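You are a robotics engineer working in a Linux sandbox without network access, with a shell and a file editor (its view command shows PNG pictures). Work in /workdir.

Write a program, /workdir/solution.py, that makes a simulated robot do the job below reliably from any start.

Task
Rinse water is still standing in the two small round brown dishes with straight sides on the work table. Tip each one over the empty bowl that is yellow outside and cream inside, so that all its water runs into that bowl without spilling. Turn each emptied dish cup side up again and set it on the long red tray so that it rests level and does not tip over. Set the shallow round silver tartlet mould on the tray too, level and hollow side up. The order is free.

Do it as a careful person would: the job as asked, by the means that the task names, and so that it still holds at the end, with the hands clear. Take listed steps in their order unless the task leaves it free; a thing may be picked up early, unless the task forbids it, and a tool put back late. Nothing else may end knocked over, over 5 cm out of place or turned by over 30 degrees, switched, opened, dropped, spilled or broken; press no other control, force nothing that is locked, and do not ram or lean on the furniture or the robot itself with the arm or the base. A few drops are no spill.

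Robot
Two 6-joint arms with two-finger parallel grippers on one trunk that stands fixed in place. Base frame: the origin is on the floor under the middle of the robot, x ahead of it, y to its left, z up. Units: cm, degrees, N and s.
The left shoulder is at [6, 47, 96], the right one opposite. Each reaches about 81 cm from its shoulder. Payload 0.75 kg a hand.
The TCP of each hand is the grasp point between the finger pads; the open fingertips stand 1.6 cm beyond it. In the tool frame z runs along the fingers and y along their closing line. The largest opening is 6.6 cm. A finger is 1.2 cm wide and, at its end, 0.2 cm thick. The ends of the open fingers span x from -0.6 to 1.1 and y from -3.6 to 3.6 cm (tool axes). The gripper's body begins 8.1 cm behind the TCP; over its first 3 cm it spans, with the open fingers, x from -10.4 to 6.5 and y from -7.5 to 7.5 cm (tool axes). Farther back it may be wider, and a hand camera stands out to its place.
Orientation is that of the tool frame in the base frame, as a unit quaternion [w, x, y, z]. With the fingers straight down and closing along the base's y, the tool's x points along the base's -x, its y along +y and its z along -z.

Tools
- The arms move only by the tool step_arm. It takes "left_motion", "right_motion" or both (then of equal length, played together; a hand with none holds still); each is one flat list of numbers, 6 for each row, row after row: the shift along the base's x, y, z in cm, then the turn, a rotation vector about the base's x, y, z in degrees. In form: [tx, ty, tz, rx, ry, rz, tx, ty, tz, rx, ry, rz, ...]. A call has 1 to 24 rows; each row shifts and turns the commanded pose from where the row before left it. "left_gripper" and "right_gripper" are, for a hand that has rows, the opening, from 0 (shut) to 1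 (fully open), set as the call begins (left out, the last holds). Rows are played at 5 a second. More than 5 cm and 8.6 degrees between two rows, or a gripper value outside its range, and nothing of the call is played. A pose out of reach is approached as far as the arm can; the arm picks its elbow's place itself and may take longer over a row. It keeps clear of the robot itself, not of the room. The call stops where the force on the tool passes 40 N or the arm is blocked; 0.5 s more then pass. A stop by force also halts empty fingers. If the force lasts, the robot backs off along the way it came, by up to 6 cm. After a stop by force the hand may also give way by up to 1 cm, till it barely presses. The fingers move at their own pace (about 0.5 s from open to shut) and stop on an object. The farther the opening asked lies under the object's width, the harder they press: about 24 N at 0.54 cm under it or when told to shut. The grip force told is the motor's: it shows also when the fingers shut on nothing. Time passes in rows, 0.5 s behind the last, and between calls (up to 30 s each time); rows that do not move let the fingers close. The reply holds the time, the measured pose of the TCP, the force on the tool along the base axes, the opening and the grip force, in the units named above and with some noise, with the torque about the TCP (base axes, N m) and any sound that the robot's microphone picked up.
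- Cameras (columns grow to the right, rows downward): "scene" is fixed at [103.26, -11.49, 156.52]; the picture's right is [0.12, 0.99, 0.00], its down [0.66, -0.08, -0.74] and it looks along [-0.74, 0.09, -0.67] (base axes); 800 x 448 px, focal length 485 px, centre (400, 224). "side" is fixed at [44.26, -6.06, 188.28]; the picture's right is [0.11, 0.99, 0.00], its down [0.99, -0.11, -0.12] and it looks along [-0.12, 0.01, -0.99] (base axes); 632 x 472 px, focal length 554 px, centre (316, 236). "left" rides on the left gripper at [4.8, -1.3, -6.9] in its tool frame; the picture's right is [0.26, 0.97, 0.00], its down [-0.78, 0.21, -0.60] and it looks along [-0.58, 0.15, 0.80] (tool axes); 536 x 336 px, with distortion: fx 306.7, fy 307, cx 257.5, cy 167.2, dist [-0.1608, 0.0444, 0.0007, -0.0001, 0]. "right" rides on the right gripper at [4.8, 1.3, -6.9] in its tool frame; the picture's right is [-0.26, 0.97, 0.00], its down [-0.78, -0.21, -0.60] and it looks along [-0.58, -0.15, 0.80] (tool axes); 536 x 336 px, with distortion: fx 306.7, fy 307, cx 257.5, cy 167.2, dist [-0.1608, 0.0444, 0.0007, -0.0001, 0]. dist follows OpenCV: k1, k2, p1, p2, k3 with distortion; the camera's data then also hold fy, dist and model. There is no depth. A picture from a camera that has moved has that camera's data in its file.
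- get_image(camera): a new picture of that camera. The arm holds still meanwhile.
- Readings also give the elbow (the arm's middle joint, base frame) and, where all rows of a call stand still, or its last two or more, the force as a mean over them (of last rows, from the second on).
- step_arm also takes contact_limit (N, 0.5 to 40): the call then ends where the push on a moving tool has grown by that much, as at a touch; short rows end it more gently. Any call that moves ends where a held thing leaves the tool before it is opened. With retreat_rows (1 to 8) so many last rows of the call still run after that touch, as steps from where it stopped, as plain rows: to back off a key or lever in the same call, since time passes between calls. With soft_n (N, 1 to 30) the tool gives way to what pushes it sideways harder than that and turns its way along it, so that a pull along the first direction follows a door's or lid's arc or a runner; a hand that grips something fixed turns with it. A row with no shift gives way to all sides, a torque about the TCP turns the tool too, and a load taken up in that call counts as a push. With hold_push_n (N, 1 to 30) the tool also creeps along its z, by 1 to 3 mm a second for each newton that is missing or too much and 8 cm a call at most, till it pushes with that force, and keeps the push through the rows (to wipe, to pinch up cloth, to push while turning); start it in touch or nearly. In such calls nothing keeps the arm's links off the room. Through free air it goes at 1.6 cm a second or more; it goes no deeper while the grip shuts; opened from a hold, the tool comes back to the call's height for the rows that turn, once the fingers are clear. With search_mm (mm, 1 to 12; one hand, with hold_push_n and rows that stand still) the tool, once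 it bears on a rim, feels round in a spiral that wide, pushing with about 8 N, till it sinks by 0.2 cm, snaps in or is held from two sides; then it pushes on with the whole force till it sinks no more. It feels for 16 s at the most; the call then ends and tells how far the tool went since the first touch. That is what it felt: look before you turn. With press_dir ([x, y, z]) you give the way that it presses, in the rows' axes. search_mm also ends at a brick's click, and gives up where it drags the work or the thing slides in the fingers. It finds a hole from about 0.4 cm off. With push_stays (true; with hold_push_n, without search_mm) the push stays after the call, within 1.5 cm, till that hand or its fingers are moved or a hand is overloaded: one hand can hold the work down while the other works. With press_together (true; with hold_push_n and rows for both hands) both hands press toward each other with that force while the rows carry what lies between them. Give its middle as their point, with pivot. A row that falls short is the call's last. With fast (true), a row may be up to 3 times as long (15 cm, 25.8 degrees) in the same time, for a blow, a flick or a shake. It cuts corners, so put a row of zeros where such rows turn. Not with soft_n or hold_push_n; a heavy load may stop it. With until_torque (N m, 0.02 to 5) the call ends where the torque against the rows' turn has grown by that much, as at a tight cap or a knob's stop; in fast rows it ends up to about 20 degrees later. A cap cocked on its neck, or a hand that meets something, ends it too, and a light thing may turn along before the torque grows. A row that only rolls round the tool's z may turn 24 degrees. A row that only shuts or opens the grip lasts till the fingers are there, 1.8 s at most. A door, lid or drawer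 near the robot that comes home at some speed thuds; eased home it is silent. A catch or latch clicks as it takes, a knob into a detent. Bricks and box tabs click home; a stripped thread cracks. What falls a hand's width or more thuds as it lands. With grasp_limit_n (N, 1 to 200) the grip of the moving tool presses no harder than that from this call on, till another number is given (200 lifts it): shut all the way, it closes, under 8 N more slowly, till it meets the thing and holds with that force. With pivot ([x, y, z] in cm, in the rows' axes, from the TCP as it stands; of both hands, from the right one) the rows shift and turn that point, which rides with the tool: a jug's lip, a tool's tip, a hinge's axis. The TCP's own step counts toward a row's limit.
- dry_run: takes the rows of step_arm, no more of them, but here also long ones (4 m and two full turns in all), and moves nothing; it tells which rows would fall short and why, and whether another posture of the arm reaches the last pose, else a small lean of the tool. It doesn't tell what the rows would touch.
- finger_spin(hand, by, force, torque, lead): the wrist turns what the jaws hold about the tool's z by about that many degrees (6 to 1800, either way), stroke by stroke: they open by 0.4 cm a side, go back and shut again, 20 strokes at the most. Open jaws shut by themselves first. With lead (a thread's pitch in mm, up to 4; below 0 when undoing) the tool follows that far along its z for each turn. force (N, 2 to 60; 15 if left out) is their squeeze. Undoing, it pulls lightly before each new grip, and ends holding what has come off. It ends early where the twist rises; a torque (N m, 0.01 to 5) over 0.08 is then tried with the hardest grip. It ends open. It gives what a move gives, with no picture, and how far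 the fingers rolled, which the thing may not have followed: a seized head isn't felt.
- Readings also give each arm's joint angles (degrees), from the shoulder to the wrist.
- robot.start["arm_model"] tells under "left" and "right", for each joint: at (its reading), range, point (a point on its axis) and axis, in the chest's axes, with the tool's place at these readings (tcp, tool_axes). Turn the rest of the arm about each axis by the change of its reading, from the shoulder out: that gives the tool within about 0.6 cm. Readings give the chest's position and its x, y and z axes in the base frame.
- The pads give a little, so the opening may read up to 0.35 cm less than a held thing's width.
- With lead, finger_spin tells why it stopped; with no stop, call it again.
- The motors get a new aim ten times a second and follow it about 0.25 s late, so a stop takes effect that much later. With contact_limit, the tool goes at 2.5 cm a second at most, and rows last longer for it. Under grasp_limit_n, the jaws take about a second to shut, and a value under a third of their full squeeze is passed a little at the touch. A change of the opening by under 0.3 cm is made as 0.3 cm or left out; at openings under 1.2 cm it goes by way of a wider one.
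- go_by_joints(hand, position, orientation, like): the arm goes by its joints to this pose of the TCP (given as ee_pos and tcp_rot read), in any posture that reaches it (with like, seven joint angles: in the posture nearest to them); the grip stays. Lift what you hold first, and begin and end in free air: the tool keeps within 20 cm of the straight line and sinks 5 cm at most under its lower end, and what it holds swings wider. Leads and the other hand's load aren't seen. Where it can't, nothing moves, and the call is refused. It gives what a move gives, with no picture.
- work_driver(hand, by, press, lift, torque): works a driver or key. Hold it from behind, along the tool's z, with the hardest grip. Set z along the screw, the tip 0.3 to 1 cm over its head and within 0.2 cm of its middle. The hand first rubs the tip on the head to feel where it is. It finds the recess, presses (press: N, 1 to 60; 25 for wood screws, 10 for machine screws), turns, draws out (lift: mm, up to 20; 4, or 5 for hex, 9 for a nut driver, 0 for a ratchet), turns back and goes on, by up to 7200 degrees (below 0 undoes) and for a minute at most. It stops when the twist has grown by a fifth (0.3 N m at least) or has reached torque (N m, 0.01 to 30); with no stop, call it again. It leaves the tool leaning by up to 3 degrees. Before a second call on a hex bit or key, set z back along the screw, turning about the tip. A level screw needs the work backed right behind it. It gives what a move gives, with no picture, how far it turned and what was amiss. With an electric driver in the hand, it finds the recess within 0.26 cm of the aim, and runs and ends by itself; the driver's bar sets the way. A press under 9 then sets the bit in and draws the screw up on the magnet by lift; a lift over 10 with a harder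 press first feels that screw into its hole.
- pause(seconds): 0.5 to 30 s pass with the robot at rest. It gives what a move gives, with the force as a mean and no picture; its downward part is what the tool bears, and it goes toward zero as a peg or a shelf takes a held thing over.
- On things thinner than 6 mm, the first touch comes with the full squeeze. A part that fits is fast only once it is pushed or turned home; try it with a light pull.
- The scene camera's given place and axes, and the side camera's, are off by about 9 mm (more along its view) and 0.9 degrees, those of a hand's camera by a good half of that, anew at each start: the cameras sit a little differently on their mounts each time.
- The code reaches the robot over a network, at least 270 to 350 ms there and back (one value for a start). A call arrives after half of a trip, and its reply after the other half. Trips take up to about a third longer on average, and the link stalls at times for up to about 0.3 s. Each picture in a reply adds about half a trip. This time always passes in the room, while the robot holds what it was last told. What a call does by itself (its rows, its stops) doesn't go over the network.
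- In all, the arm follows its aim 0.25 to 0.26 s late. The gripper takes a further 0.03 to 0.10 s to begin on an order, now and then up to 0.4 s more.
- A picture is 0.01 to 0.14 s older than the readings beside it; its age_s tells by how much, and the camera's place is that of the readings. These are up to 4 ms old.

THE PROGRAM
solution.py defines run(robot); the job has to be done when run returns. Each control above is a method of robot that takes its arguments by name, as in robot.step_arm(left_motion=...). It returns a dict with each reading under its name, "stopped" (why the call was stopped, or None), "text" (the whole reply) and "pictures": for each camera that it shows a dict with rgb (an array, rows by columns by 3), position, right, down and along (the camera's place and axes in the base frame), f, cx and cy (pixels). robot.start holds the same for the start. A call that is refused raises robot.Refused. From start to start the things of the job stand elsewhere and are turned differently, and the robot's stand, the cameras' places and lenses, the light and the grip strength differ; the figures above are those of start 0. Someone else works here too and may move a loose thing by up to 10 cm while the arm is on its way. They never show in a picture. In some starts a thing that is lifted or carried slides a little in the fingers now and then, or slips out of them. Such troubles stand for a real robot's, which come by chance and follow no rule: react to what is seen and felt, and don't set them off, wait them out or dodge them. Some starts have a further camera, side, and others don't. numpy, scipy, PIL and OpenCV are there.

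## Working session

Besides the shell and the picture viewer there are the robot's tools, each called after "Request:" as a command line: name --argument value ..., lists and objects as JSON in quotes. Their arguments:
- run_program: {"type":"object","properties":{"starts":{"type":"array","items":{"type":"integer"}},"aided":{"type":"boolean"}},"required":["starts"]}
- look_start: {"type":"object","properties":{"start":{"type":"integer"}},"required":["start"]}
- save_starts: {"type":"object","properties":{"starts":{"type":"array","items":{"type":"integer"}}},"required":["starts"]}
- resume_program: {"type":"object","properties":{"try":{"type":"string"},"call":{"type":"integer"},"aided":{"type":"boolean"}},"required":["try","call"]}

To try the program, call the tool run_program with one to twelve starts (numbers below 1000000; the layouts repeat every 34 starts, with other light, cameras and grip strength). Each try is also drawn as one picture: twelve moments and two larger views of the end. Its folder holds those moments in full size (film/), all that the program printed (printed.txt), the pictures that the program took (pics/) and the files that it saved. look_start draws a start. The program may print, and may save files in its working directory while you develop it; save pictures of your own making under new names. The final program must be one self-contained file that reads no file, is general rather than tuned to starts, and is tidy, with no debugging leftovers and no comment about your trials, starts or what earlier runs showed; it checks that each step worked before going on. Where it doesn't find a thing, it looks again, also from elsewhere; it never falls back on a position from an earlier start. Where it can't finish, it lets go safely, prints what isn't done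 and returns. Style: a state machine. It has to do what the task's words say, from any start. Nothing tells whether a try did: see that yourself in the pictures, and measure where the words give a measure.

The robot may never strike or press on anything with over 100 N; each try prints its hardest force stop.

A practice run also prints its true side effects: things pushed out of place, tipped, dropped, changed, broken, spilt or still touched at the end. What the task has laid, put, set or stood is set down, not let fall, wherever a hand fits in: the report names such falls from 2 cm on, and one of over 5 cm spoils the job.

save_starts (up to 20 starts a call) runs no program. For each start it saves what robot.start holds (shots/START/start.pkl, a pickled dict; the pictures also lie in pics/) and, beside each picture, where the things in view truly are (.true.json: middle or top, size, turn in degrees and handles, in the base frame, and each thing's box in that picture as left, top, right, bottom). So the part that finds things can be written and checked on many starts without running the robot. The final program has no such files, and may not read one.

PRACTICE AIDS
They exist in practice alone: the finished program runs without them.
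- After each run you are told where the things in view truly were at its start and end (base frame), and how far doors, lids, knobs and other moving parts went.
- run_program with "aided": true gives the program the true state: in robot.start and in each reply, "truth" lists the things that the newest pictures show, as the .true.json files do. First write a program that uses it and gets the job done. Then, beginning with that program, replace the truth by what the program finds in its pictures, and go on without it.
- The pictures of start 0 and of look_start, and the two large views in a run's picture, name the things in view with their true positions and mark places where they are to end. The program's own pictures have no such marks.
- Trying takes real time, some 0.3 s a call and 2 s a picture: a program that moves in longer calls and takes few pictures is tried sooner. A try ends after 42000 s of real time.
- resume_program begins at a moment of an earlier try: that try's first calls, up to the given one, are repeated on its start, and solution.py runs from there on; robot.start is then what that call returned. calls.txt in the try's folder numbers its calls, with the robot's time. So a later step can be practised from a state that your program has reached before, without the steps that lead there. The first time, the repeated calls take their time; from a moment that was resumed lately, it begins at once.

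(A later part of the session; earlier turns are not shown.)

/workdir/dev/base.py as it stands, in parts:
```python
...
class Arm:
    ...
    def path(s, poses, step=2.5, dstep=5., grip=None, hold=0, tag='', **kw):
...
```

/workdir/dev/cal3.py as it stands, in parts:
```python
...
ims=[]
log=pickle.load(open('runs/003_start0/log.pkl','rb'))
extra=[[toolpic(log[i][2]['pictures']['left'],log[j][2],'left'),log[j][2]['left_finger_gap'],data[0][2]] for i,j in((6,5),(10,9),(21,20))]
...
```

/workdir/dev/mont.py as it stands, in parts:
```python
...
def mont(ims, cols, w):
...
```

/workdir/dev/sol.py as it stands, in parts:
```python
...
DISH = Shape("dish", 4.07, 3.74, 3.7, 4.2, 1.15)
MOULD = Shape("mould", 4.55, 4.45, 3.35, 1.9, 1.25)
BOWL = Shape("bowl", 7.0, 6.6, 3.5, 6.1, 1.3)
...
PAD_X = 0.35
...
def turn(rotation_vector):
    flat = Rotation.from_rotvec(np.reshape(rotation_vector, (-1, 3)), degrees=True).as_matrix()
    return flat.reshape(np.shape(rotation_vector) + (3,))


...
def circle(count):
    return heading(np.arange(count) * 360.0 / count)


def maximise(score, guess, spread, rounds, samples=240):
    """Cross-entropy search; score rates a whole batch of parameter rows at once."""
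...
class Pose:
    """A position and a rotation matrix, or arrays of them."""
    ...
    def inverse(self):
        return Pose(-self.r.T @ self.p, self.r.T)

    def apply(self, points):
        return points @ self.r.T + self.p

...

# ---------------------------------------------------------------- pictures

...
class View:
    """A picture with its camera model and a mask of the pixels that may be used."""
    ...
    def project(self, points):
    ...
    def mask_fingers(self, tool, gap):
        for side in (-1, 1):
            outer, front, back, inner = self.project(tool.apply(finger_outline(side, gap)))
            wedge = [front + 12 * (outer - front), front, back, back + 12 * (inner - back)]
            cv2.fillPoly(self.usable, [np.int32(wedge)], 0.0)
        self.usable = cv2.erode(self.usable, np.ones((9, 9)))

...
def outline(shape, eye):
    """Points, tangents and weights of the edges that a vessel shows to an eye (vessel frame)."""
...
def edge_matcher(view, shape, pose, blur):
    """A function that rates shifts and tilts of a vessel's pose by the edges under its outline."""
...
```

Request:
run_program --starts '[0]' --aided true

```text
start 0: the program ran to its end; ended at 256 s after 145 calls; force stops 0; side effects: none; picture: runs/008_start0/film.png
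truly, at the start (base frame, cm): ramekin middle [36.7, 16.4, 82.1], turned 91.0 degrees; yellow prep bowl middle [36.0, 0.0, 83.1], turned 90.0 degrees; serving tray middle [54.0, 3.5, 81.4], turned -180.0 degrees; ramekin middle [43.9, -30.7, 82.1], turned -96.0 degrees; tartlet mould middle [36.9, 31.3, 81.0], turned -76.0 degrees
truly, at the end (base frame, cm): ramekin middle [53.6, 9.0, 82.5], turned 52.0 degrees; yellow prep bowl middle [36.0, 0.0, 83.1], turned 90.0 degrees; serving tray middle [54.0, 3.5, 81.4], turned -180.0 degrees; ramekin middle [51.8, -6.3, 82.5], turned -68.0 degrees; tartlet mould middle [52.2, 20.5, 81.4], turned -124.0 degrees
truly, parts that move: pepper mill crank turns from 0 (shut) to 360 (open) degrees: -0 at the start, -0 to -0 on the way, -0 at the end; cherry stoner plunger slides from 0 (shut) to 34 (open) mm: -0 at the start, -0 to -0 on the way, -0 at the end; dial turns from 0 (shut) to 355 (open) degrees: 0 at the start, 0 to 0 on the way, 0 at the end; nutcracker lever turns from 0 (shut) to 75 (open) degrees: -0 at the start, -0 to -0 on the way, -0 at the end
105 m 1.76 d(tool) [-0.67 -0.08  0.14] dtilt 7.6 tilt 7 gap 0.65 err [ 0.7  0.5 -0. ] truetilt 4
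[184s #106] lift
      nudge [0.  0.  4.5] -> z 86.28 lag [-0.59  1.03 -1.33] Fz -12.5
    track #107 m 1.73 d(tool) [ 0.02  0.01 -0.26] dtilt 3.7 tilt 3 gap 0.65 err [0.4 0.4 0.2] truetilt 4
[187s #108] over_bowl
    track #109 m 1.82 d(tool) [-0.07  0.01  0.1 ] dtilt 5.1 tilt 4 gap 0.65 err [0.7 0.1 0.2] truetilt 3
[192s #112] pour
    track #113 m 1.48 d(tool) [-0.02  0.02  0.1 ] dtilt 2.2 tilt 22 gap 0.65 err [ 0.7 -0.1  0.2] truetilt 22
    track #115 m 2.32 d(tool) [ 0.22 -0.52 -0.16] dtilt 4.2 tilt 69 gap 0.62 err [ 0.8 -0.1  1. ] truetilt 70
    track #117 m 2.21 d(tool) [-0.07 -0.02  0.05] dtilt 4.5 tilt 109 gap 0.55 err [1.4 0.3 1. ] truetilt 110
    track #119 m 1.87 d(tool) [-0.15  0.56  0.01] dtilt 6.0 tilt 3 gap 0.55 err [0.8 0.1 0.1] truetilt 4
[214s #120] over_tray
    track #121 m 1.81 d(tool) [ 0.14 -0.08  0.2 ] dtilt 5.5 tilt 6 gap 0.55 err [ 0.5 -0.1 -0.1] truetilt 10
[219s #124] place
      nudge [ 0.65 -0.63  1.05] -> z 87.19 lag [-0.54  0.58 -0.54] Fz -4.3
      nudge [-0.  -0.  -0.4] -> z 87.21 lag [-0.52  0.56 -0.12] Fz 0.2
      nudge [-0.   -0.   -0.35] -> z 87.12 lag [-0.38  0.49  0.14] Fz 2.8
      nudge [-0.   -0.   -0.35] -> z 86.88 lag [-0.27  0.4   0.25] Fz 5.8
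      nudge [-0.   -0.   -0.35] -> z 86.56 lag [-0.28  0.41  0.28] Fz 4.2
      nudge [-0.   -0.   -0.35] -> z 86.24 lag [-0.26  0.41  0.31] Fz 5.1
      nudge [-0.   -0.   -0.35] -> z 85.93 lag [-0.26  0.42  0.35] Fz 4.1
      nudge [-0.   -0.   -0.35] -> z 85.59 lag [-0.25  0.43  0.36] Fz 5.1
      nudge [-0.   -0.   -0.35] -> z 84.97 lag [-0.31  0.5   0.09] Fz 3.8
      nudge [-0.   -0.   -0.35] -> z 84.78 lag [-0.29  0.49  0.25] Fz 4.1
      nudge [-0.   -0.   -0.35] -> z 84.46 lag [-0.27  0.46  0.28] Fz 4.2
      nudge [-0.   -0.   -0.35] -> z 84.42 lag [-0.19  0.4   0.59] Fz 7.5
[243s #139] inspect
    measure #140 dish m 2.66 [53.5  9.  84.9] moved [-0.7  0.1  0.1] tilt 3.2 skew [-2.1  2.4  2. ] mount [-0.5   0.24  0.29] 0.72 wet False err [-0.1  0.   0.3]
[246s #141] survey
    [('mould', [52.3, 20.8], 'placed'), ('bowl', [35.8, 0.3], ''), ('dish', [51.5, -5.7], 'placed'), ('dish', [53.5, 9.0], 'placed')] [53.7  3.6]
[246s #143] clear_hands
[254s #144] survey
    [('mould', [52.3, 20.8], 'placed'), ('bowl', [35.8, 0.3], ''), ('dish', [51.5, -5.7], 'placed'), ('dish', [53.5, 9.0], 'placed')] [53.7  3.6]
Done: both dishes are emptied and on the tray with the mould.
```

View /workdir/runs/008_start0/film.png

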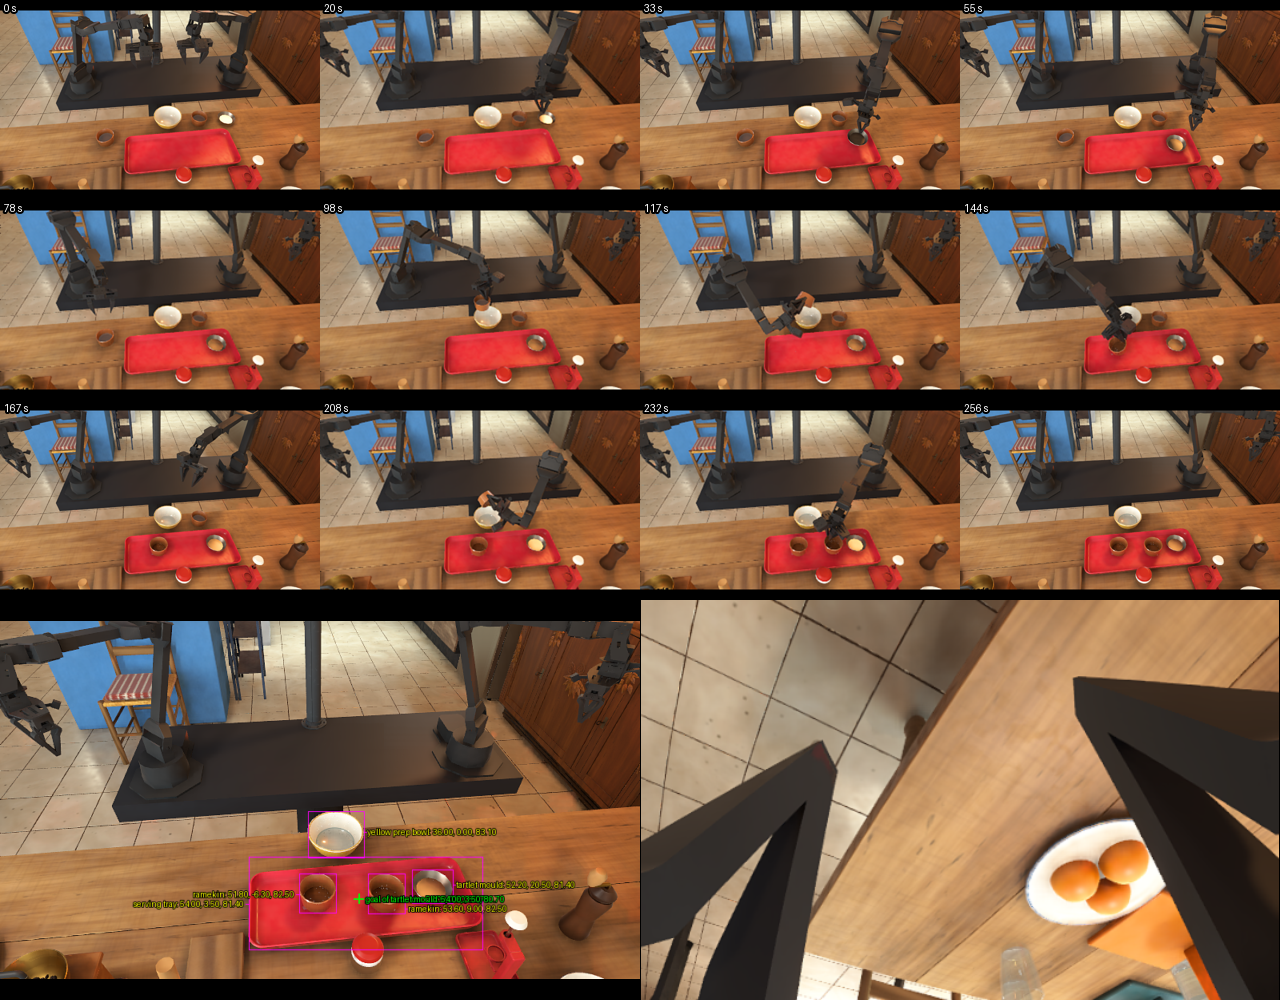

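```bash
cd /workdir && cat runs/008_start0/printed.txt; ls runs/008_start0
```

```text
[0s #1] survey
    [('mould', [37.4, 31.4], ''), ('bowl', [36.1, -0.0], ''), ('dish', [43.6, -30.7], 'wet'), ('dish', [36.8, 16.4], 'wet')] [53.9  3.5]
[0s #3] plan
    left mould grip y [-0.89  0.    0.45] z [-0.45  0.   -0.89]
[6s #4] approach
    measure #5 mould m 2.23 [36.6 31.7 81.5] moved [-0.8  0.3 -0.4] tilt 1.5 skew [-0.8  1.1  0.5] mount [-0.44  0.27  0.21] 0.59 err [-0.3  0.4 -0.4]
[10s #8] grasp
    track #9 m 2.49 d(tool) [ 0.3   0.26 -0.07] dtilt 0.4 tilt 0 gap 3.69 err [-0.2  0.8 -0.2] truetilt 0
    track #11 m 2.47 d(tool) [ 0.    0.24 -0.03] dtilt 0.3 tilt 0 gap 2.21 err [ 0.   0.8 -0.1] truetilt 0
      nudge [ 0.49  0.01 -0.52] -> z 81.93 lag [-0.45  0.46  0.81] Fz 13.4
      nudge [ 0.19 -0.24  0.07] -> z 81.92 lag [-0.63  0.69  0.73] Fz 12.6
    track #15 m 2.54 d(tool) [-0.72 -0.    0.27] dtilt 3.5 tilt 3 gap 0.16 err [ 0.6  0.7 -0.5] truetilt 0
[25s #16] lift
      nudge [0.  0.  4.5] -> z 85.37 lag [-0.7   0.69 -0.32] Fz -11.9
    track #17 m 2.54 d(tool) [ 0.05 -0.   -0.03] dtilt 0.3 tilt 2 gap 0.16 err [ 0.5  0.7 -0.5] truetilt 1
[28s #18] over_tray
    track #19 m 3.29 d(tool) [0.04 0.24 0.4 ] dtilt 1.2 tilt 2 gap 0.16 err [ 1.  -0.2 -0.6] truetilt 6
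[32s #22] place
      nudge [ 0.4  -0.17 -1.35] -> z 84.73 lag [-0.67  0.4   0.14] Fz 2.2
      nudge [-0.  -0.  -0.4] -> z 84.55 lag [-0.55  0.33  0.36] Fz 5.0
      nudge [-0.   -0.   -0.35] -> z 84.28 lag [-0.42  0.29  0.44] Fz 4.7
      nudge [-0.   -0.   -0.35] -> z 84.06 lag [-0.34  0.24  0.57] Fz 5.4
      nudge [-0.   -0.   -0.35] -> z 83.74 lag [-0.3   0.25  0.6 ] Fz 5.4
      nudge [-0.   -0.   -0.35] -> z 83.38 lag [-0.24  0.22  0.59] Fz 5.9
      nudge [-0.   -0.   -0.35] -> z 83.19 lag [-0.17  0.18  0.75] Fz 7.3
      nudge [-0.   -0.   -0.35] -> z 83.01 lag [-0.1   0.16  0.92] Fz 8.3
[51s #33] inspect
    measure #34 mould m 2.91 [52.3 20.8 82. ] moved [-1.   0.5  0.2] tilt 2.9 skew [1.4 2.9 1.2] mount [-0.5   0.24  0.29] 0.72 err [ 0.1  0.3 -0.3]
[53s #35] survey
    [('mould', [52.3, 20.8], 'placed'), ('bowl', [35.3, 0.4], ''), ('dish', [42.8, -30.4], 'wet'), ('dish', [36.0, 17.1], 'wet')] [53.   3.9]
[53s #37] plan
    right dish grip y [ 1.    0.   -0.07] z [-0.06 -0.37 -0.92]
[63s #39] sight_bowl
    measure #40 bowl m 3.02 [35.7  0.6 86.2] moved [0.5 0.2 0.1] tilt 2.9 skew [-1.5  2.5  0.5] mount [-0.59 -0.21  0.06] 0.69 err [-0.3  0.6  0.1]
[69s #43] approach
    measure #44 dish m 2.08 [ 43.6 -29.7  84.4] moved [0.6 0.5 0.2] tilt 2.0 skew [-0.3  3.9 -0.2] mount [-0.59 -0.21  0.06] 0.69 wet True err [-0.3  1.   0.2]
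[75s #47] grasp
    track #48 m 2.02 d(tool) [-0.05  0.14 -0.05] dtilt 0.4 tilt 0 gap 4.5 err [-0.3  1.1  0.3] truetilt 0
    track #50 m 1.79 d(tool) [-0.05  0.01  0.03] dtilt 1.2 tilt 1 gap 2.99 err [-0.3  1.1  0.3] truetilt 0
      nudge [ 0.39 -0.01 -0.58] -> z 83.64 lag [-0.71 -0.46  0.26] Fz 5.1
    track #53 m 1.01 d(tool) [-0.57 -0.09  1.08] dtilt 7.6 tilt 8 gap 0.57 err [ 0.5  1.3 -0.5] truetilt 0
[89s #54] lift
      nudge [0.  0.  4.5] -> z 86.49 lag [-0.87 -0.63 -1.39] Fz -13.0
    track #55 m 1.18 d(tool) [-0.03  0.05 -0.01] dtilt 6.4 tilt 3 gap 0.55 err [ 0.9  1.  -0.3] truetilt 3
[92s #56] over_bowl
    track #58 m 1.81 d(tool) [ 0.53 -1.09  0.21] dtilt 6.7 tilt 6 gap 0.49 err [ 1.1  0.8 -0.5] truetilt 2
[100s #61] pour
    track #62 m 1.84 d(tool) [0.27 0.15 0.1 ] dtilt 6.2 tilt 19 gap 0.49 err [ 0.8  0.4 -1.6] truetilt 26
    track #64 m 1.42 d(tool) [-0.25 -0.1   0.74] dtilt 9.3 tilt 64 gap 0.47 err [-1.2  1.3 -3.5] truetilt 78
    track #66 m 1.33 d(tool) [-0.01  0.1  -0.15] dtilt 0.9 tilt 110 gap 0.47 err [-3.   2.4 -2.3] truetilt 122
    track #68 m 1.37 d(tool) [-0.2  -0.29  0.06] dtilt 3.9 tilt 2 gap 0.44 err [ 1.4  0.7 -1.6] truetilt 13
[122s #69] over_tray
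    track #70 m 1.24 d(tool) [-0.01  0.14 -0.09] dtilt 3.4 tilt 4 gap 0.44 err [ 1.5  0.1 -1.6] truetilt 18
[127s #73] place
      nudge [ 0.36  0.58 -0.55] -> z 87.70 lag [-0.37 -0.64 -0.49] Fz -2.2
      nudge [-0.  -0.  -0.4] -> z 87.65 lag [-0.4  -0.58 -0.14] Fz 2.0
      nudge [-0.   -0.   -0.35] -> z 87.24 lag [-0.36 -0.51 -0.2 ] Fz 2.9
      nudge [-0.   -0.   -0.35] -> z 87.19 lag [-0.23 -0.42  0.1 ] Fz 4.6
      nudge [-0.   -0.   -0.35] -> z 86.84 lag [-0.23 -0.4   0.1 ] Fz 5.1
      nudge [-0.   -0.   -0.35] -> z 86.52 lag [-0.22 -0.41  0.13] Fz 5.2
      nudge [-0.   -0.   -0.35] -> z 86.17 lag [-0.21 -0.4   0.13] Fz 5.2
      nudge [-0.   -0.   -0.35] -> z 85.75 lag [-0.27 -0.47  0.06] Fz 4.2
      nudge [-0.   -0.   -0.35] -> z 85.54 lag [-0.22 -0.38  0.2 ] Fz 6.3
      nudge [-0.   -0.   -0.35] -> z 85.44 lag [-0.24 -0.33  0.45] Fz 6.7
[149s #86] inspect
    measure #87 dish m 2.59 [51.5 -5.7 84.6] moved [-1.9  0.6  0.8] tilt 1.8 skew [-1.8  3.1  0.3] mount [-0.59 -0.21  0.06] 0.69 wet False err [-0.3  0.6  0. ]
[151s #88] survey
    [('mould', [52.3, 20.8], 'placed'), ('bowl', [35.7, 0.6], ''), ('dish', [51.5, -5.7], 'placed'), ('dish', [36.2, 17.0], 'wet')] [53.4  4.2]
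[151s #90] plan
    left dish grip y [-1.    0.    0.07] z [-0.06  0.37 -0.92]
[159s #91] sight_bowl
    measure #92 bowl m 2.76 [35.8  0.3 86.1] moved [ 0.  -0.3 -0.1] tilt 4.2 skew [-1.3 -0.2  2.1] mount [-0.5   0.24  0.29] 0.72 err [-0.2  0.3 -0.1]
[165s #95] approach
    measure #96 dish m 2.10 [37.  16.4 84.3] moved [ 0.6 -0.6  0.1] tilt 0.8 skew [-1.8 -0.8  2.3] mount [-0.5   0.24  0.29] 0.72 wet True err [0.3 0.  0.1]
[170s #99] grasp
    track #100 m 2.21 d(tool) [ 0.21  0.13 -0.28] dtilt 1.6 tilt 2 gap 4.5 err [0.2 0.3 0.3] truetilt 0
    track #102 m 2.25 d(tool) [-0.02 -0.01  0.09] dtilt 1.8 tilt 2 gap 2.99 err [0.2 0.3 0.2] truetilt 0
      nudge [ 0.18 -0.23 -0.67] -> z 83.44 lag [-0.56  0.79  0.33] Fz 4.3
    track #105 m 1.76 d(tool) [-0.67 -0.08  0.14] dtilt 7.6 tilt 7 gap 0.65 err [ 0.7  0.5 -0. ] truetilt 4
[184s #106] lift
      nudge [0.  0.  4.5] -> z 86.28 lag [-0.59  1.03 -1.33] Fz -12.5
    track #107 m 1.73 d(tool) [ 0.02  0.01 -0.26] dtilt 3.7 tilt 3 gap 0.65 err [0.4 0.4 0.2] truetilt 4
[187s #108] over_bowl
    track #109 m 1.82 d(tool) [-0.07  0.01  0.1 ] dtilt 5.1 tilt 4 gap 0.65 err [0.7 0.1 0.2] truetilt 3
[192s #112] pour
    track #113 m 1.48 d(tool) [-0.02  0.02  0.1 ] dtilt 2.2 tilt 22 gap 0.65 err [ 0.7 -0.1  0.2] truetilt 22
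    track #115 m 2.32 d(tool) [ 0.22 -0.52 -0.16] dtilt 4.2 tilt 69 gap 0.62 err [ 0.8 -0.1  1. ] truetilt 70
    track #117 m 2.21 d(tool) [-0.07 -0.02  0.05] dtilt 4.5 tilt 109 gap 0.55 err [1.4 0.3 1. ] truetilt 110
    track #119 m 1.87 d(tool) [-0.15  0.56  0.01] dtilt 6.0 tilt 3 gap 0.55 err [0.8 0.1 0.1] truetilt 4
[214s #120] over_tray
    track #121 m 1.81 d(tool) [ 0.14 -0.08  0.2 ] dtilt 5.5 tilt 6 gap 0.55 err [ 0.5 -0.1 -0.1] truetilt 10
[219s #124] place
      nudge [ 0.65 -0.63  1.05] -> z 87.19 lag [-0.54  0.58 -0.54] Fz -4.3
      nudge [-0.  -0.  -0.4] -> z 87.21 lag [-0.52  0.56 -0.12] Fz 0.2
      nudge [-0.   -0.   -0.35] -> z 87.12 lag [-0.38  0.49  0.14] Fz 2.8
      nudge [-0.   -0.   -0.35] -> z 86.88 lag [-0.27  0.4   0.25] Fz 5.8
      nudge [-0.   -0.   -0.35] -> z 86.56 lag [-0.28  0.41  0.28] Fz 4.2
      nudge [-0.   -0.   -0.35] -> z 86.24 lag [-0.26  0.41  0.31] Fz 5.1
      nudge [-0.   -0.   -0.35] -> z 85.93 lag [-0.26  0.42  0.35] Fz 4.1
      nudge [-0.   -0.   -0.35] -> z 85.59 lag [-0.25  0.43  0.36] Fz 5.1
      nudge [-0.   -0.   -0.35] -> z 84.97 lag [-0.31  0.5   0.09] Fz 3.8
      nudge [-0.   -0.   -0.35] -> z 84.78 lag [-0.29  0.49  0.25] Fz 4.1
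      nudge [-0.   -0.   -0.35] -> z 84.46 lag [-0.27  0.46  0.28] Fz 4.2
      nudge [-0.   -0.   -0.35] -> z 84.42 lag [-0.19  0.4   0.59] Fz 7.5
[243s #139] inspect
    measure #140 dish m 2.66 [53.5  9.  84.9] moved [-0.7  0.1  0.1] tilt 3.2 skew [-2.1  2.4  2. ] mount [-0.5   0.24  0.29] 0.72 wet False err [-0.1  0.   0.3]
[246s #141] survey
    [('mould', [52.3, 20.8], 'placed'), ('bowl', [35.8, 0.3], ''), ('dish', [51.5, -5.7], 'placed'), ('dish', [53.5, 9.0], 'placed')] [53.7  3.6]
[246s #143] clear_hands
[254s #144] survey
    [('mould', [52.3, 20.8], 'placed'), ('bowl', [35.8, 0.3], ''), ('dish', [51.5, -5.7], 'placed'), ('dish', [53.5, 9.0], 'placed')] [53.7  3.6]
Done: both dishes are emptied and on the tray with the mould.
calls.txt
film
film.png
fits.pkl
log.pkl
pics
printed.txt
solution.py
```

```bash
cd /workdir && cat dev/mont.py; cat > dev/fitview.py <<'E'
import sys, pickle, numpy as np, cv2
sys.path.insert(0,'dev')
from mont import mont
from sol import *
run=sys.argv[1]
log=pickle.load(open(run+'/log.pkl','rb')); fits=pickle.load(open(run+'/fits.pkl','rb'))
a,b=(int(sys.argv[3]),int(sys.argv[4])) if len(sys.argv)>3 else (0,999)
SH={'dish':DISH,'mould':MOULD,'bowl':BOWL}
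ims=[]
for f in fits:
    if not a<=f['call']<=b: continue
    pic=log[f['call']][2]['pictures'][f['side']]
    v=View(pic); v.origin,v.axes=f['origin'],f['axes']
    im=cv2.resize(v.rgb,None,fx=2,fy=2,interpolation=cv2.INTER_CUBIC)
    pose=Pose(*f['pose']); sh=SH[f['shape']]
    pts,_,_=outline(sh,pose.inverse().apply(v.origin))
    for u in v.project(pose.apply(pts)): cv2.circle(im,tuple(np.int32(u*2+0.5)),2,(0,255,0),-1)
    tt=f['truth']['tilt'] if f['truth'] else ''
    cv2.putText(im,f"{f['call']} {f['state']} m{f['match']:.2f} t{pose.tilt:.0f}/{tt} g{f['gap']}",(5,40),0,1.3,(0,255,255),3); ims.append(im)
cv2.imwrite(sys.argv[2],mont(ims,3,640)[...,::-1])
E
export OMP_NUM_THREADS=1; python dev/fitview.py runs/008_start0 view/f.jpg 48 87
```

```text
import sys, pickle, numpy as np, cv2
def mont(ims, cols, w):
    out=[]
    for im in ims:
        h=int(im.shape[0]*w/im.shape[1]); out.append(cv2.resize(im,(w,h),interpolation=cv2.INTER_AREA if w<im.shape[1] else cv2.INTER_CUBIC))
    H=max(o.shape[0] for o in out)
    rows=(len(out)+cols-1)//cols
    M=np.zeros((rows*H,cols*w,3),np.uint8)
    for i,o in enumerate(out):
        M[(i//cols)*H:(i//cols)*H+o.shape[0],(i%cols)*w:(i%cols+1)*w]=o
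    return M
if __name__=='__main__':
    cam=sys.argv[1]; ids=[int(a) for a in sys.argv[3:]]
    ims=[]
    for i in ids:
        s=pickle.load(open(f'shots/{i}/start.pkl','rb'))
        im=s['pictures'][cam]['rgb'].copy()
        cv2.putText(im,str(i),(5,30),0,1,(0,255,0),2)
        ims.append(im)
    cv2.imwrite(sys.argv[2],mont(ims,3,640)[...,::-1])
```

View /workdir/view/f.jpg

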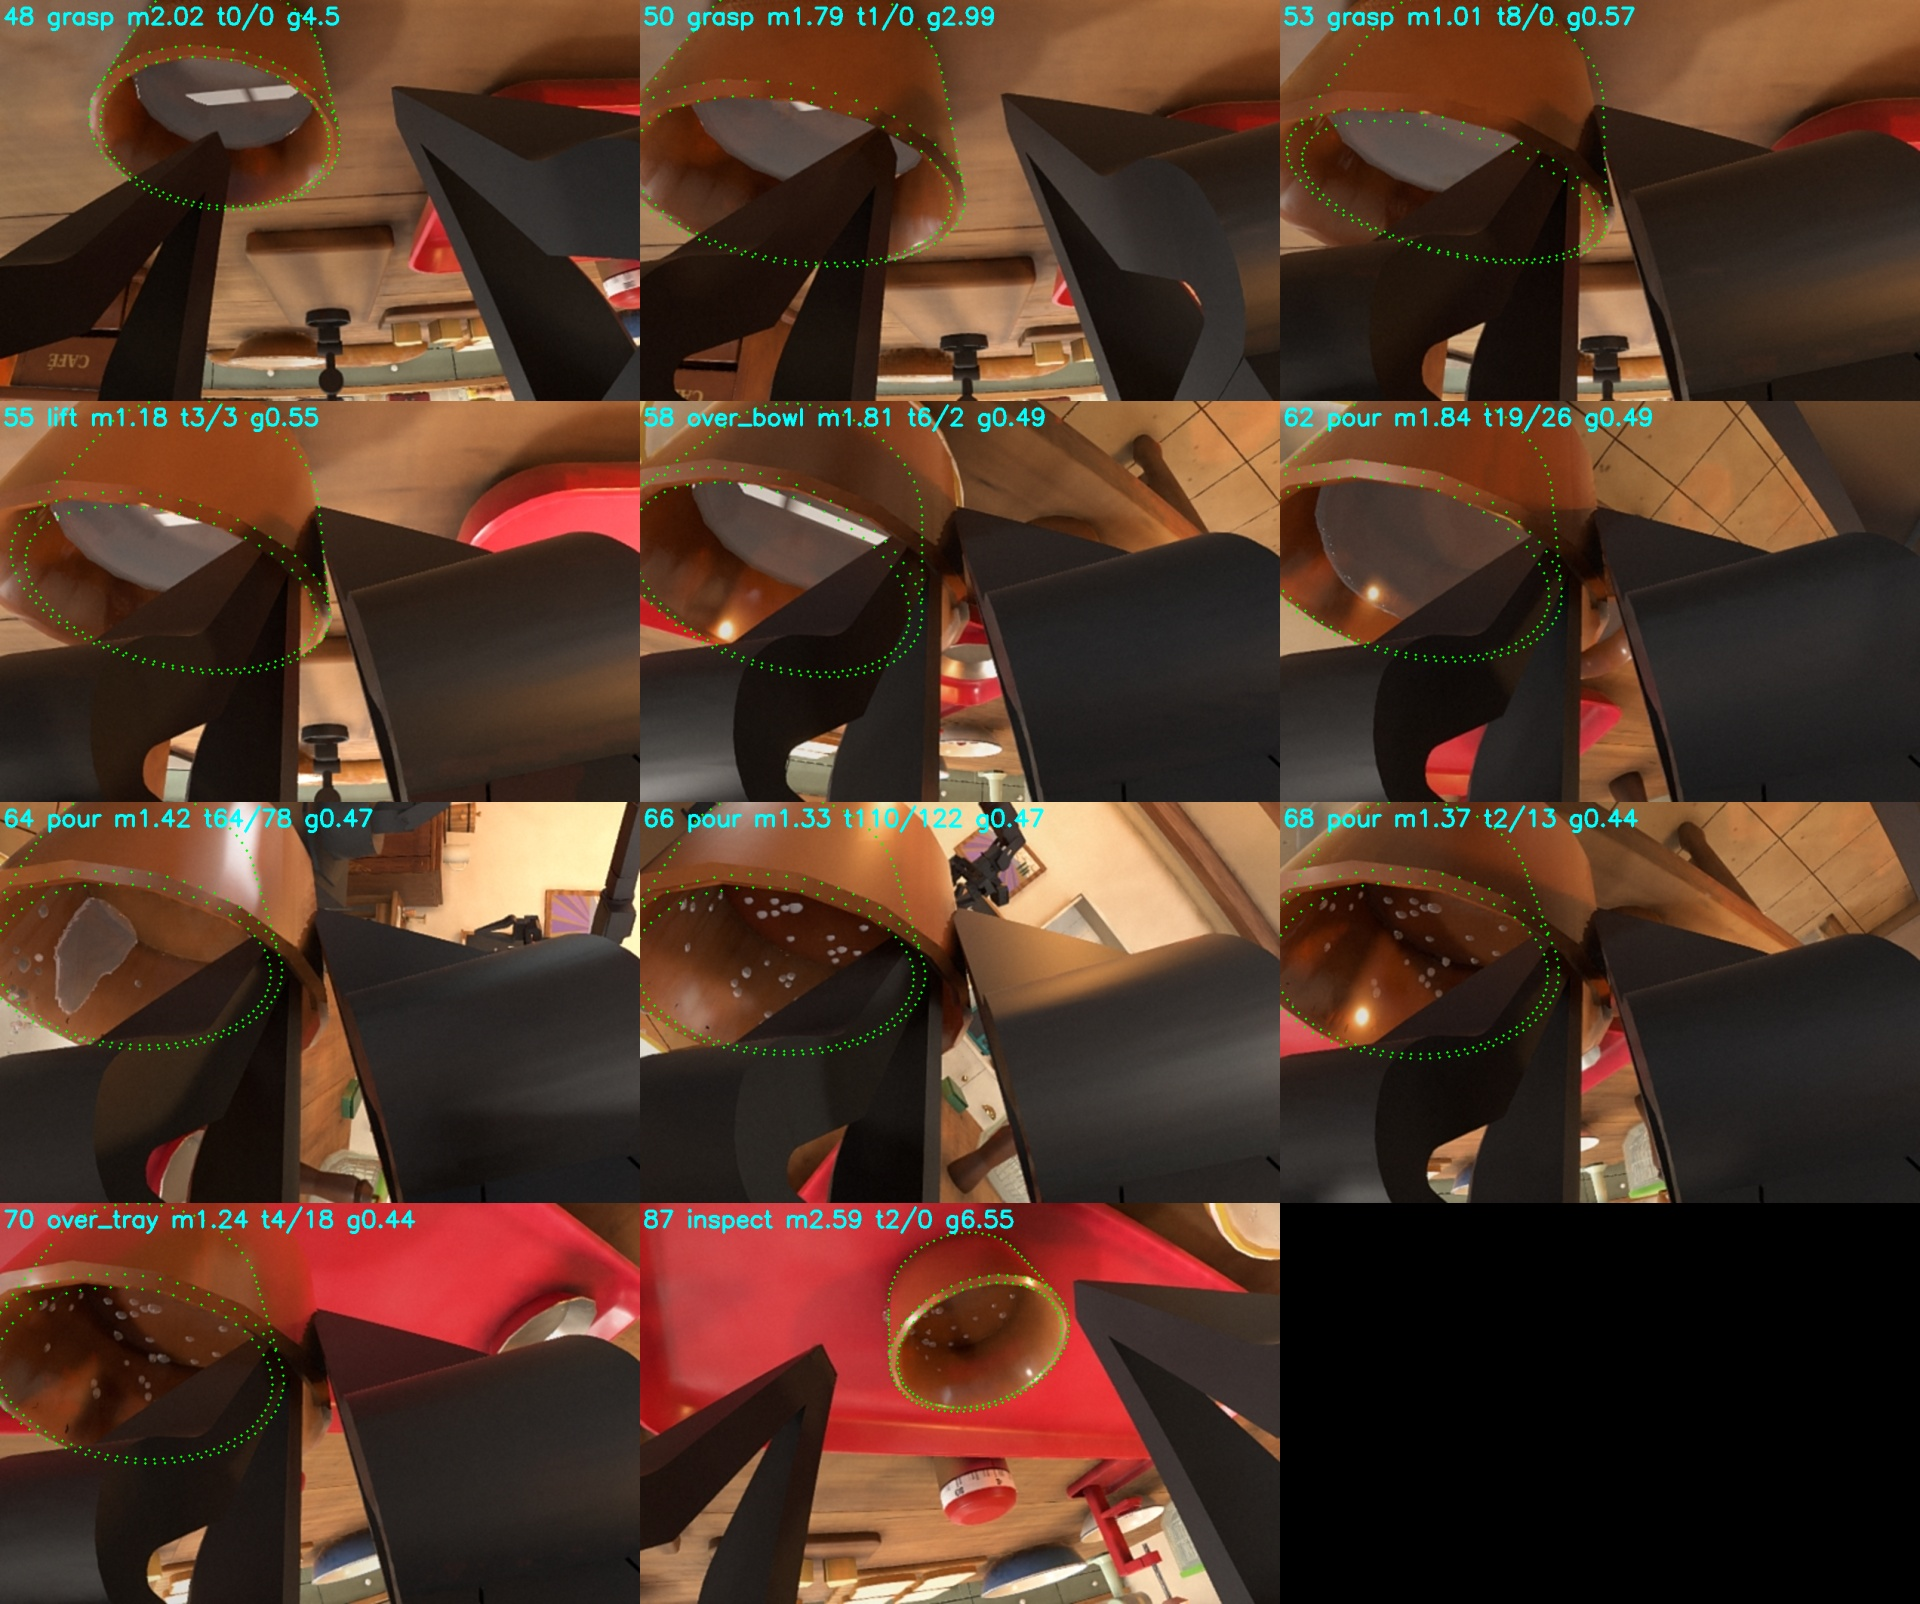

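```bash
cd /workdir && export OMP_NUM_THREADS=1 OPENBLAS_NUM_THREADS=1 && cat > dev/holdtest.py <<'E'
import sys, pickle, numpy as np, cv2
sys.path.insert(0,'dev')
from mont import mont
from sol import *
SH={'dish':DISH,'mould':MOULD,'bowl':BOWL}
def fit2(view, shape, pose, pivot, shifts, turns, stages=((0.22, 1.0), (0.11, 0.5), (0.06, 0.2)), lam=0.03):
    n=len(shifts); total=np.zeros(n+len(turns))
    for blur, share in stages:
        match = edge_matcher(view, shape, pose, blur)
        def score(rows):
            tilts=rows[:,n:]@turns
            return match(rows[:,:n]@shifts+np.cross(np.radians(tilts),pose.p-pivot),tilts)-lam*((total+rows)**2).sum(-1)
        step=maximise(score,0*total,share+0*total,6,360)
        total+=step; R=turn(step[n:]@turns)
        pose=Pose(pivot+R@(pose.p-pivot)+step[:n]@shifts,R@pose.r)
    return pose,float(edge_matcher(view, shape, pose, 0.1)(np.zeros((1, 3)), np.zeros((1, 3)))[0]),total
run=sys.argv[1]
log=pickle.load(open(run+'/log.pkl','rb')); fits=pickle.load(open(run+'/fits.pkl','rb'))
a,b=(int(sys.argv[3]),int(sys.argv[4])) if len(sys.argv)>3 else (0,999)
ims=[]
for f in fits:
    if f['gap']>1.6: nominal=None; continue
    tool=Pose(*f['tool']); sh=SH[f['shape']]
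    if nominal is None: nominal=tool.inverse()@Pose(*f['prior'])
    if not a<=f['call']<=b: continue
    pic=log[f['call']][2]['pictures'][f['side']]
    v=View(pic); v.origin,v.axes=f['origin'],f['axes']; v.mask_fingers(tool,f['gap'])
    pose=tool@nominal; pivot=tool.apply(np.array([PAD_X,0,0.3]))
    X,Y,Z=pose.r.T
    pose,m,tot=fit2(v,sh,pose,pivot,np.array([0.6*Z,0.1*X]),np.array([4*Y if sh is DISH else 9*Y,4*Z,10*tool.r[:,1]]))
    t=f['truth']; mid=pose.p-sh.height/2*pose.axis
    print(f['call'],f['state'],f"m {m:.2f} tilt {pose.tilt:.0f}/{t['tilt']} err {(mid-t['centre']).round(1)} tot {tot.round(1)} gap {f['gap']}")
    im=cv2.resize(np.uint8(v.rgb*(1-(1-v.usable[...,None])*[1,0,0])+(1-v.usable[...,None])*[70,0,0]),None,fx=2,fy=2,interpolation=cv2.INTER_CUBIC)
    pts,_,_=outline(sh,pose.inverse().apply(v.origin))
    for u in v.project(pose.apply(pts)): cv2.circle(im,tuple(np.int32(u*2+0.5)),2,(0,255,0),-1)
    cv2.putText(im,f"{f['call']} {f['state']} m{m:.2f} t{pose.tilt:.0f}/{t['tilt']} g{f['gap']}",(5,40),0,1.3,(0,255,255),3); ims.append(im)
cv2.imwrite(sys.argv[2],mont(ims,4,500)[...,::-1])
E
python dev/holdtest.py runs/008_start0 view/f.jpg
```

```text
15 grasp m 2.48 tilt 2/0 err [ 0.4  0.8 -0.3] tot [-0.3  0.1  0.2 -2.  -0.1] gap 0.16
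17 lift m 2.52 tilt 0/1 err [ 0.3  0.7 -0.4] tot [-0.4  0.4  0.3 -2.  -0.1] gap 0.16
19 over_tray m 3.33 tilt 4/6 err [ 0.6  0.1 -0. ] tot [-0.3 -0.2  0.3 -1.8 -0.1] gap 0.16
53 grasp m 1.46 tilt 2/0 err [-0.2  1.   0. ] tot [-0.3 -0.1 -0.4  0.7  0.1] gap 0.57
55 lift m 2.12 tilt 3/3 err [-0.1  0.9  0.3] tot [-0.1  0.7 -0.6  0.4 -0. ] gap 0.55
58 over_bowl m 2.12 tilt 1/2 err [-0.4  1.1  0.2] tot [-0.2  1.1 -0.8 -0.2 -0.3] gap 0.49
62 pour m 1.99 tilt 23/26 err [-0.1  0.7 -0.3] tot [-0.5  1.1 -0.6 -0.3 -0.2] gap 0.49
64 pour m 2.11 tilt 74/78 err [-0.8  0.4 -1.4] tot [-0.5  1.1 -0.8 -0.3 -0.2] gap 0.47
66 pour m 2.02 tilt 119/122 err [-1.7  1.1 -1.4] tot [-0.7  1.3 -0.3 -0.  -0.3] gap 0.47
68 pour m 1.97 tilt 11/13 err [-0.5  1.   0.2] tot [-0.2  1.4 -0.2 -0.  -0.4] gap 0.44
70 over_tray m 1.77 tilt 15/18 err [-0.1  0.6  0.1] tot [-0.3  1.1 -0.4  0.  -0.4] gap 0.44
105 grasp m 1.60 tilt 4/4 err [0.5 0.4 0. ] tot [-0.   0.   0.7 -2.5 -0.4] gap 0.65
107 lift m 1.73 tilt 3/4 err [0.4 0.4 0.3] tot [ 0.5  0.3  0.5 -2.3 -0.5] gap 0.65
109 over_bowl m 1.81 tilt 3/3 err [0.5 0.1 0.3] tot [ 0.4  0.1  0.6 -2.6 -0.8] gap 0.65
113 pour m 1.53 tilt 25/22 err [0.5 0.1 0.3] tot [ 0.3 -0.   0.5 -2.4 -0.4] gap 0.65
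115 pour m 1.86 tilt 69/70 err [ 0.9 -0.1  0.7] tot [-0.2  0.3  1.5 -2.2 -0.5] gap 0.62
117 pour m 2.02 tilt 110/110 err [1.3 0.2 0.9] tot [-0.4  2.   1.3 -2.8 -0.9] gap 0.55
119 pour m 1.63 tilt 4/4 err [0.3 0.4 0.2] tot [ 0.1 -0.1  0.7 -1.9 -0.9] gap 0.55
121 over_tray m 1.93 tilt 6/10 err [ 0.2 -0.1  0.2] tot [-0.2  1.4  1.2 -2.5 -0.9] gap 0.55
```

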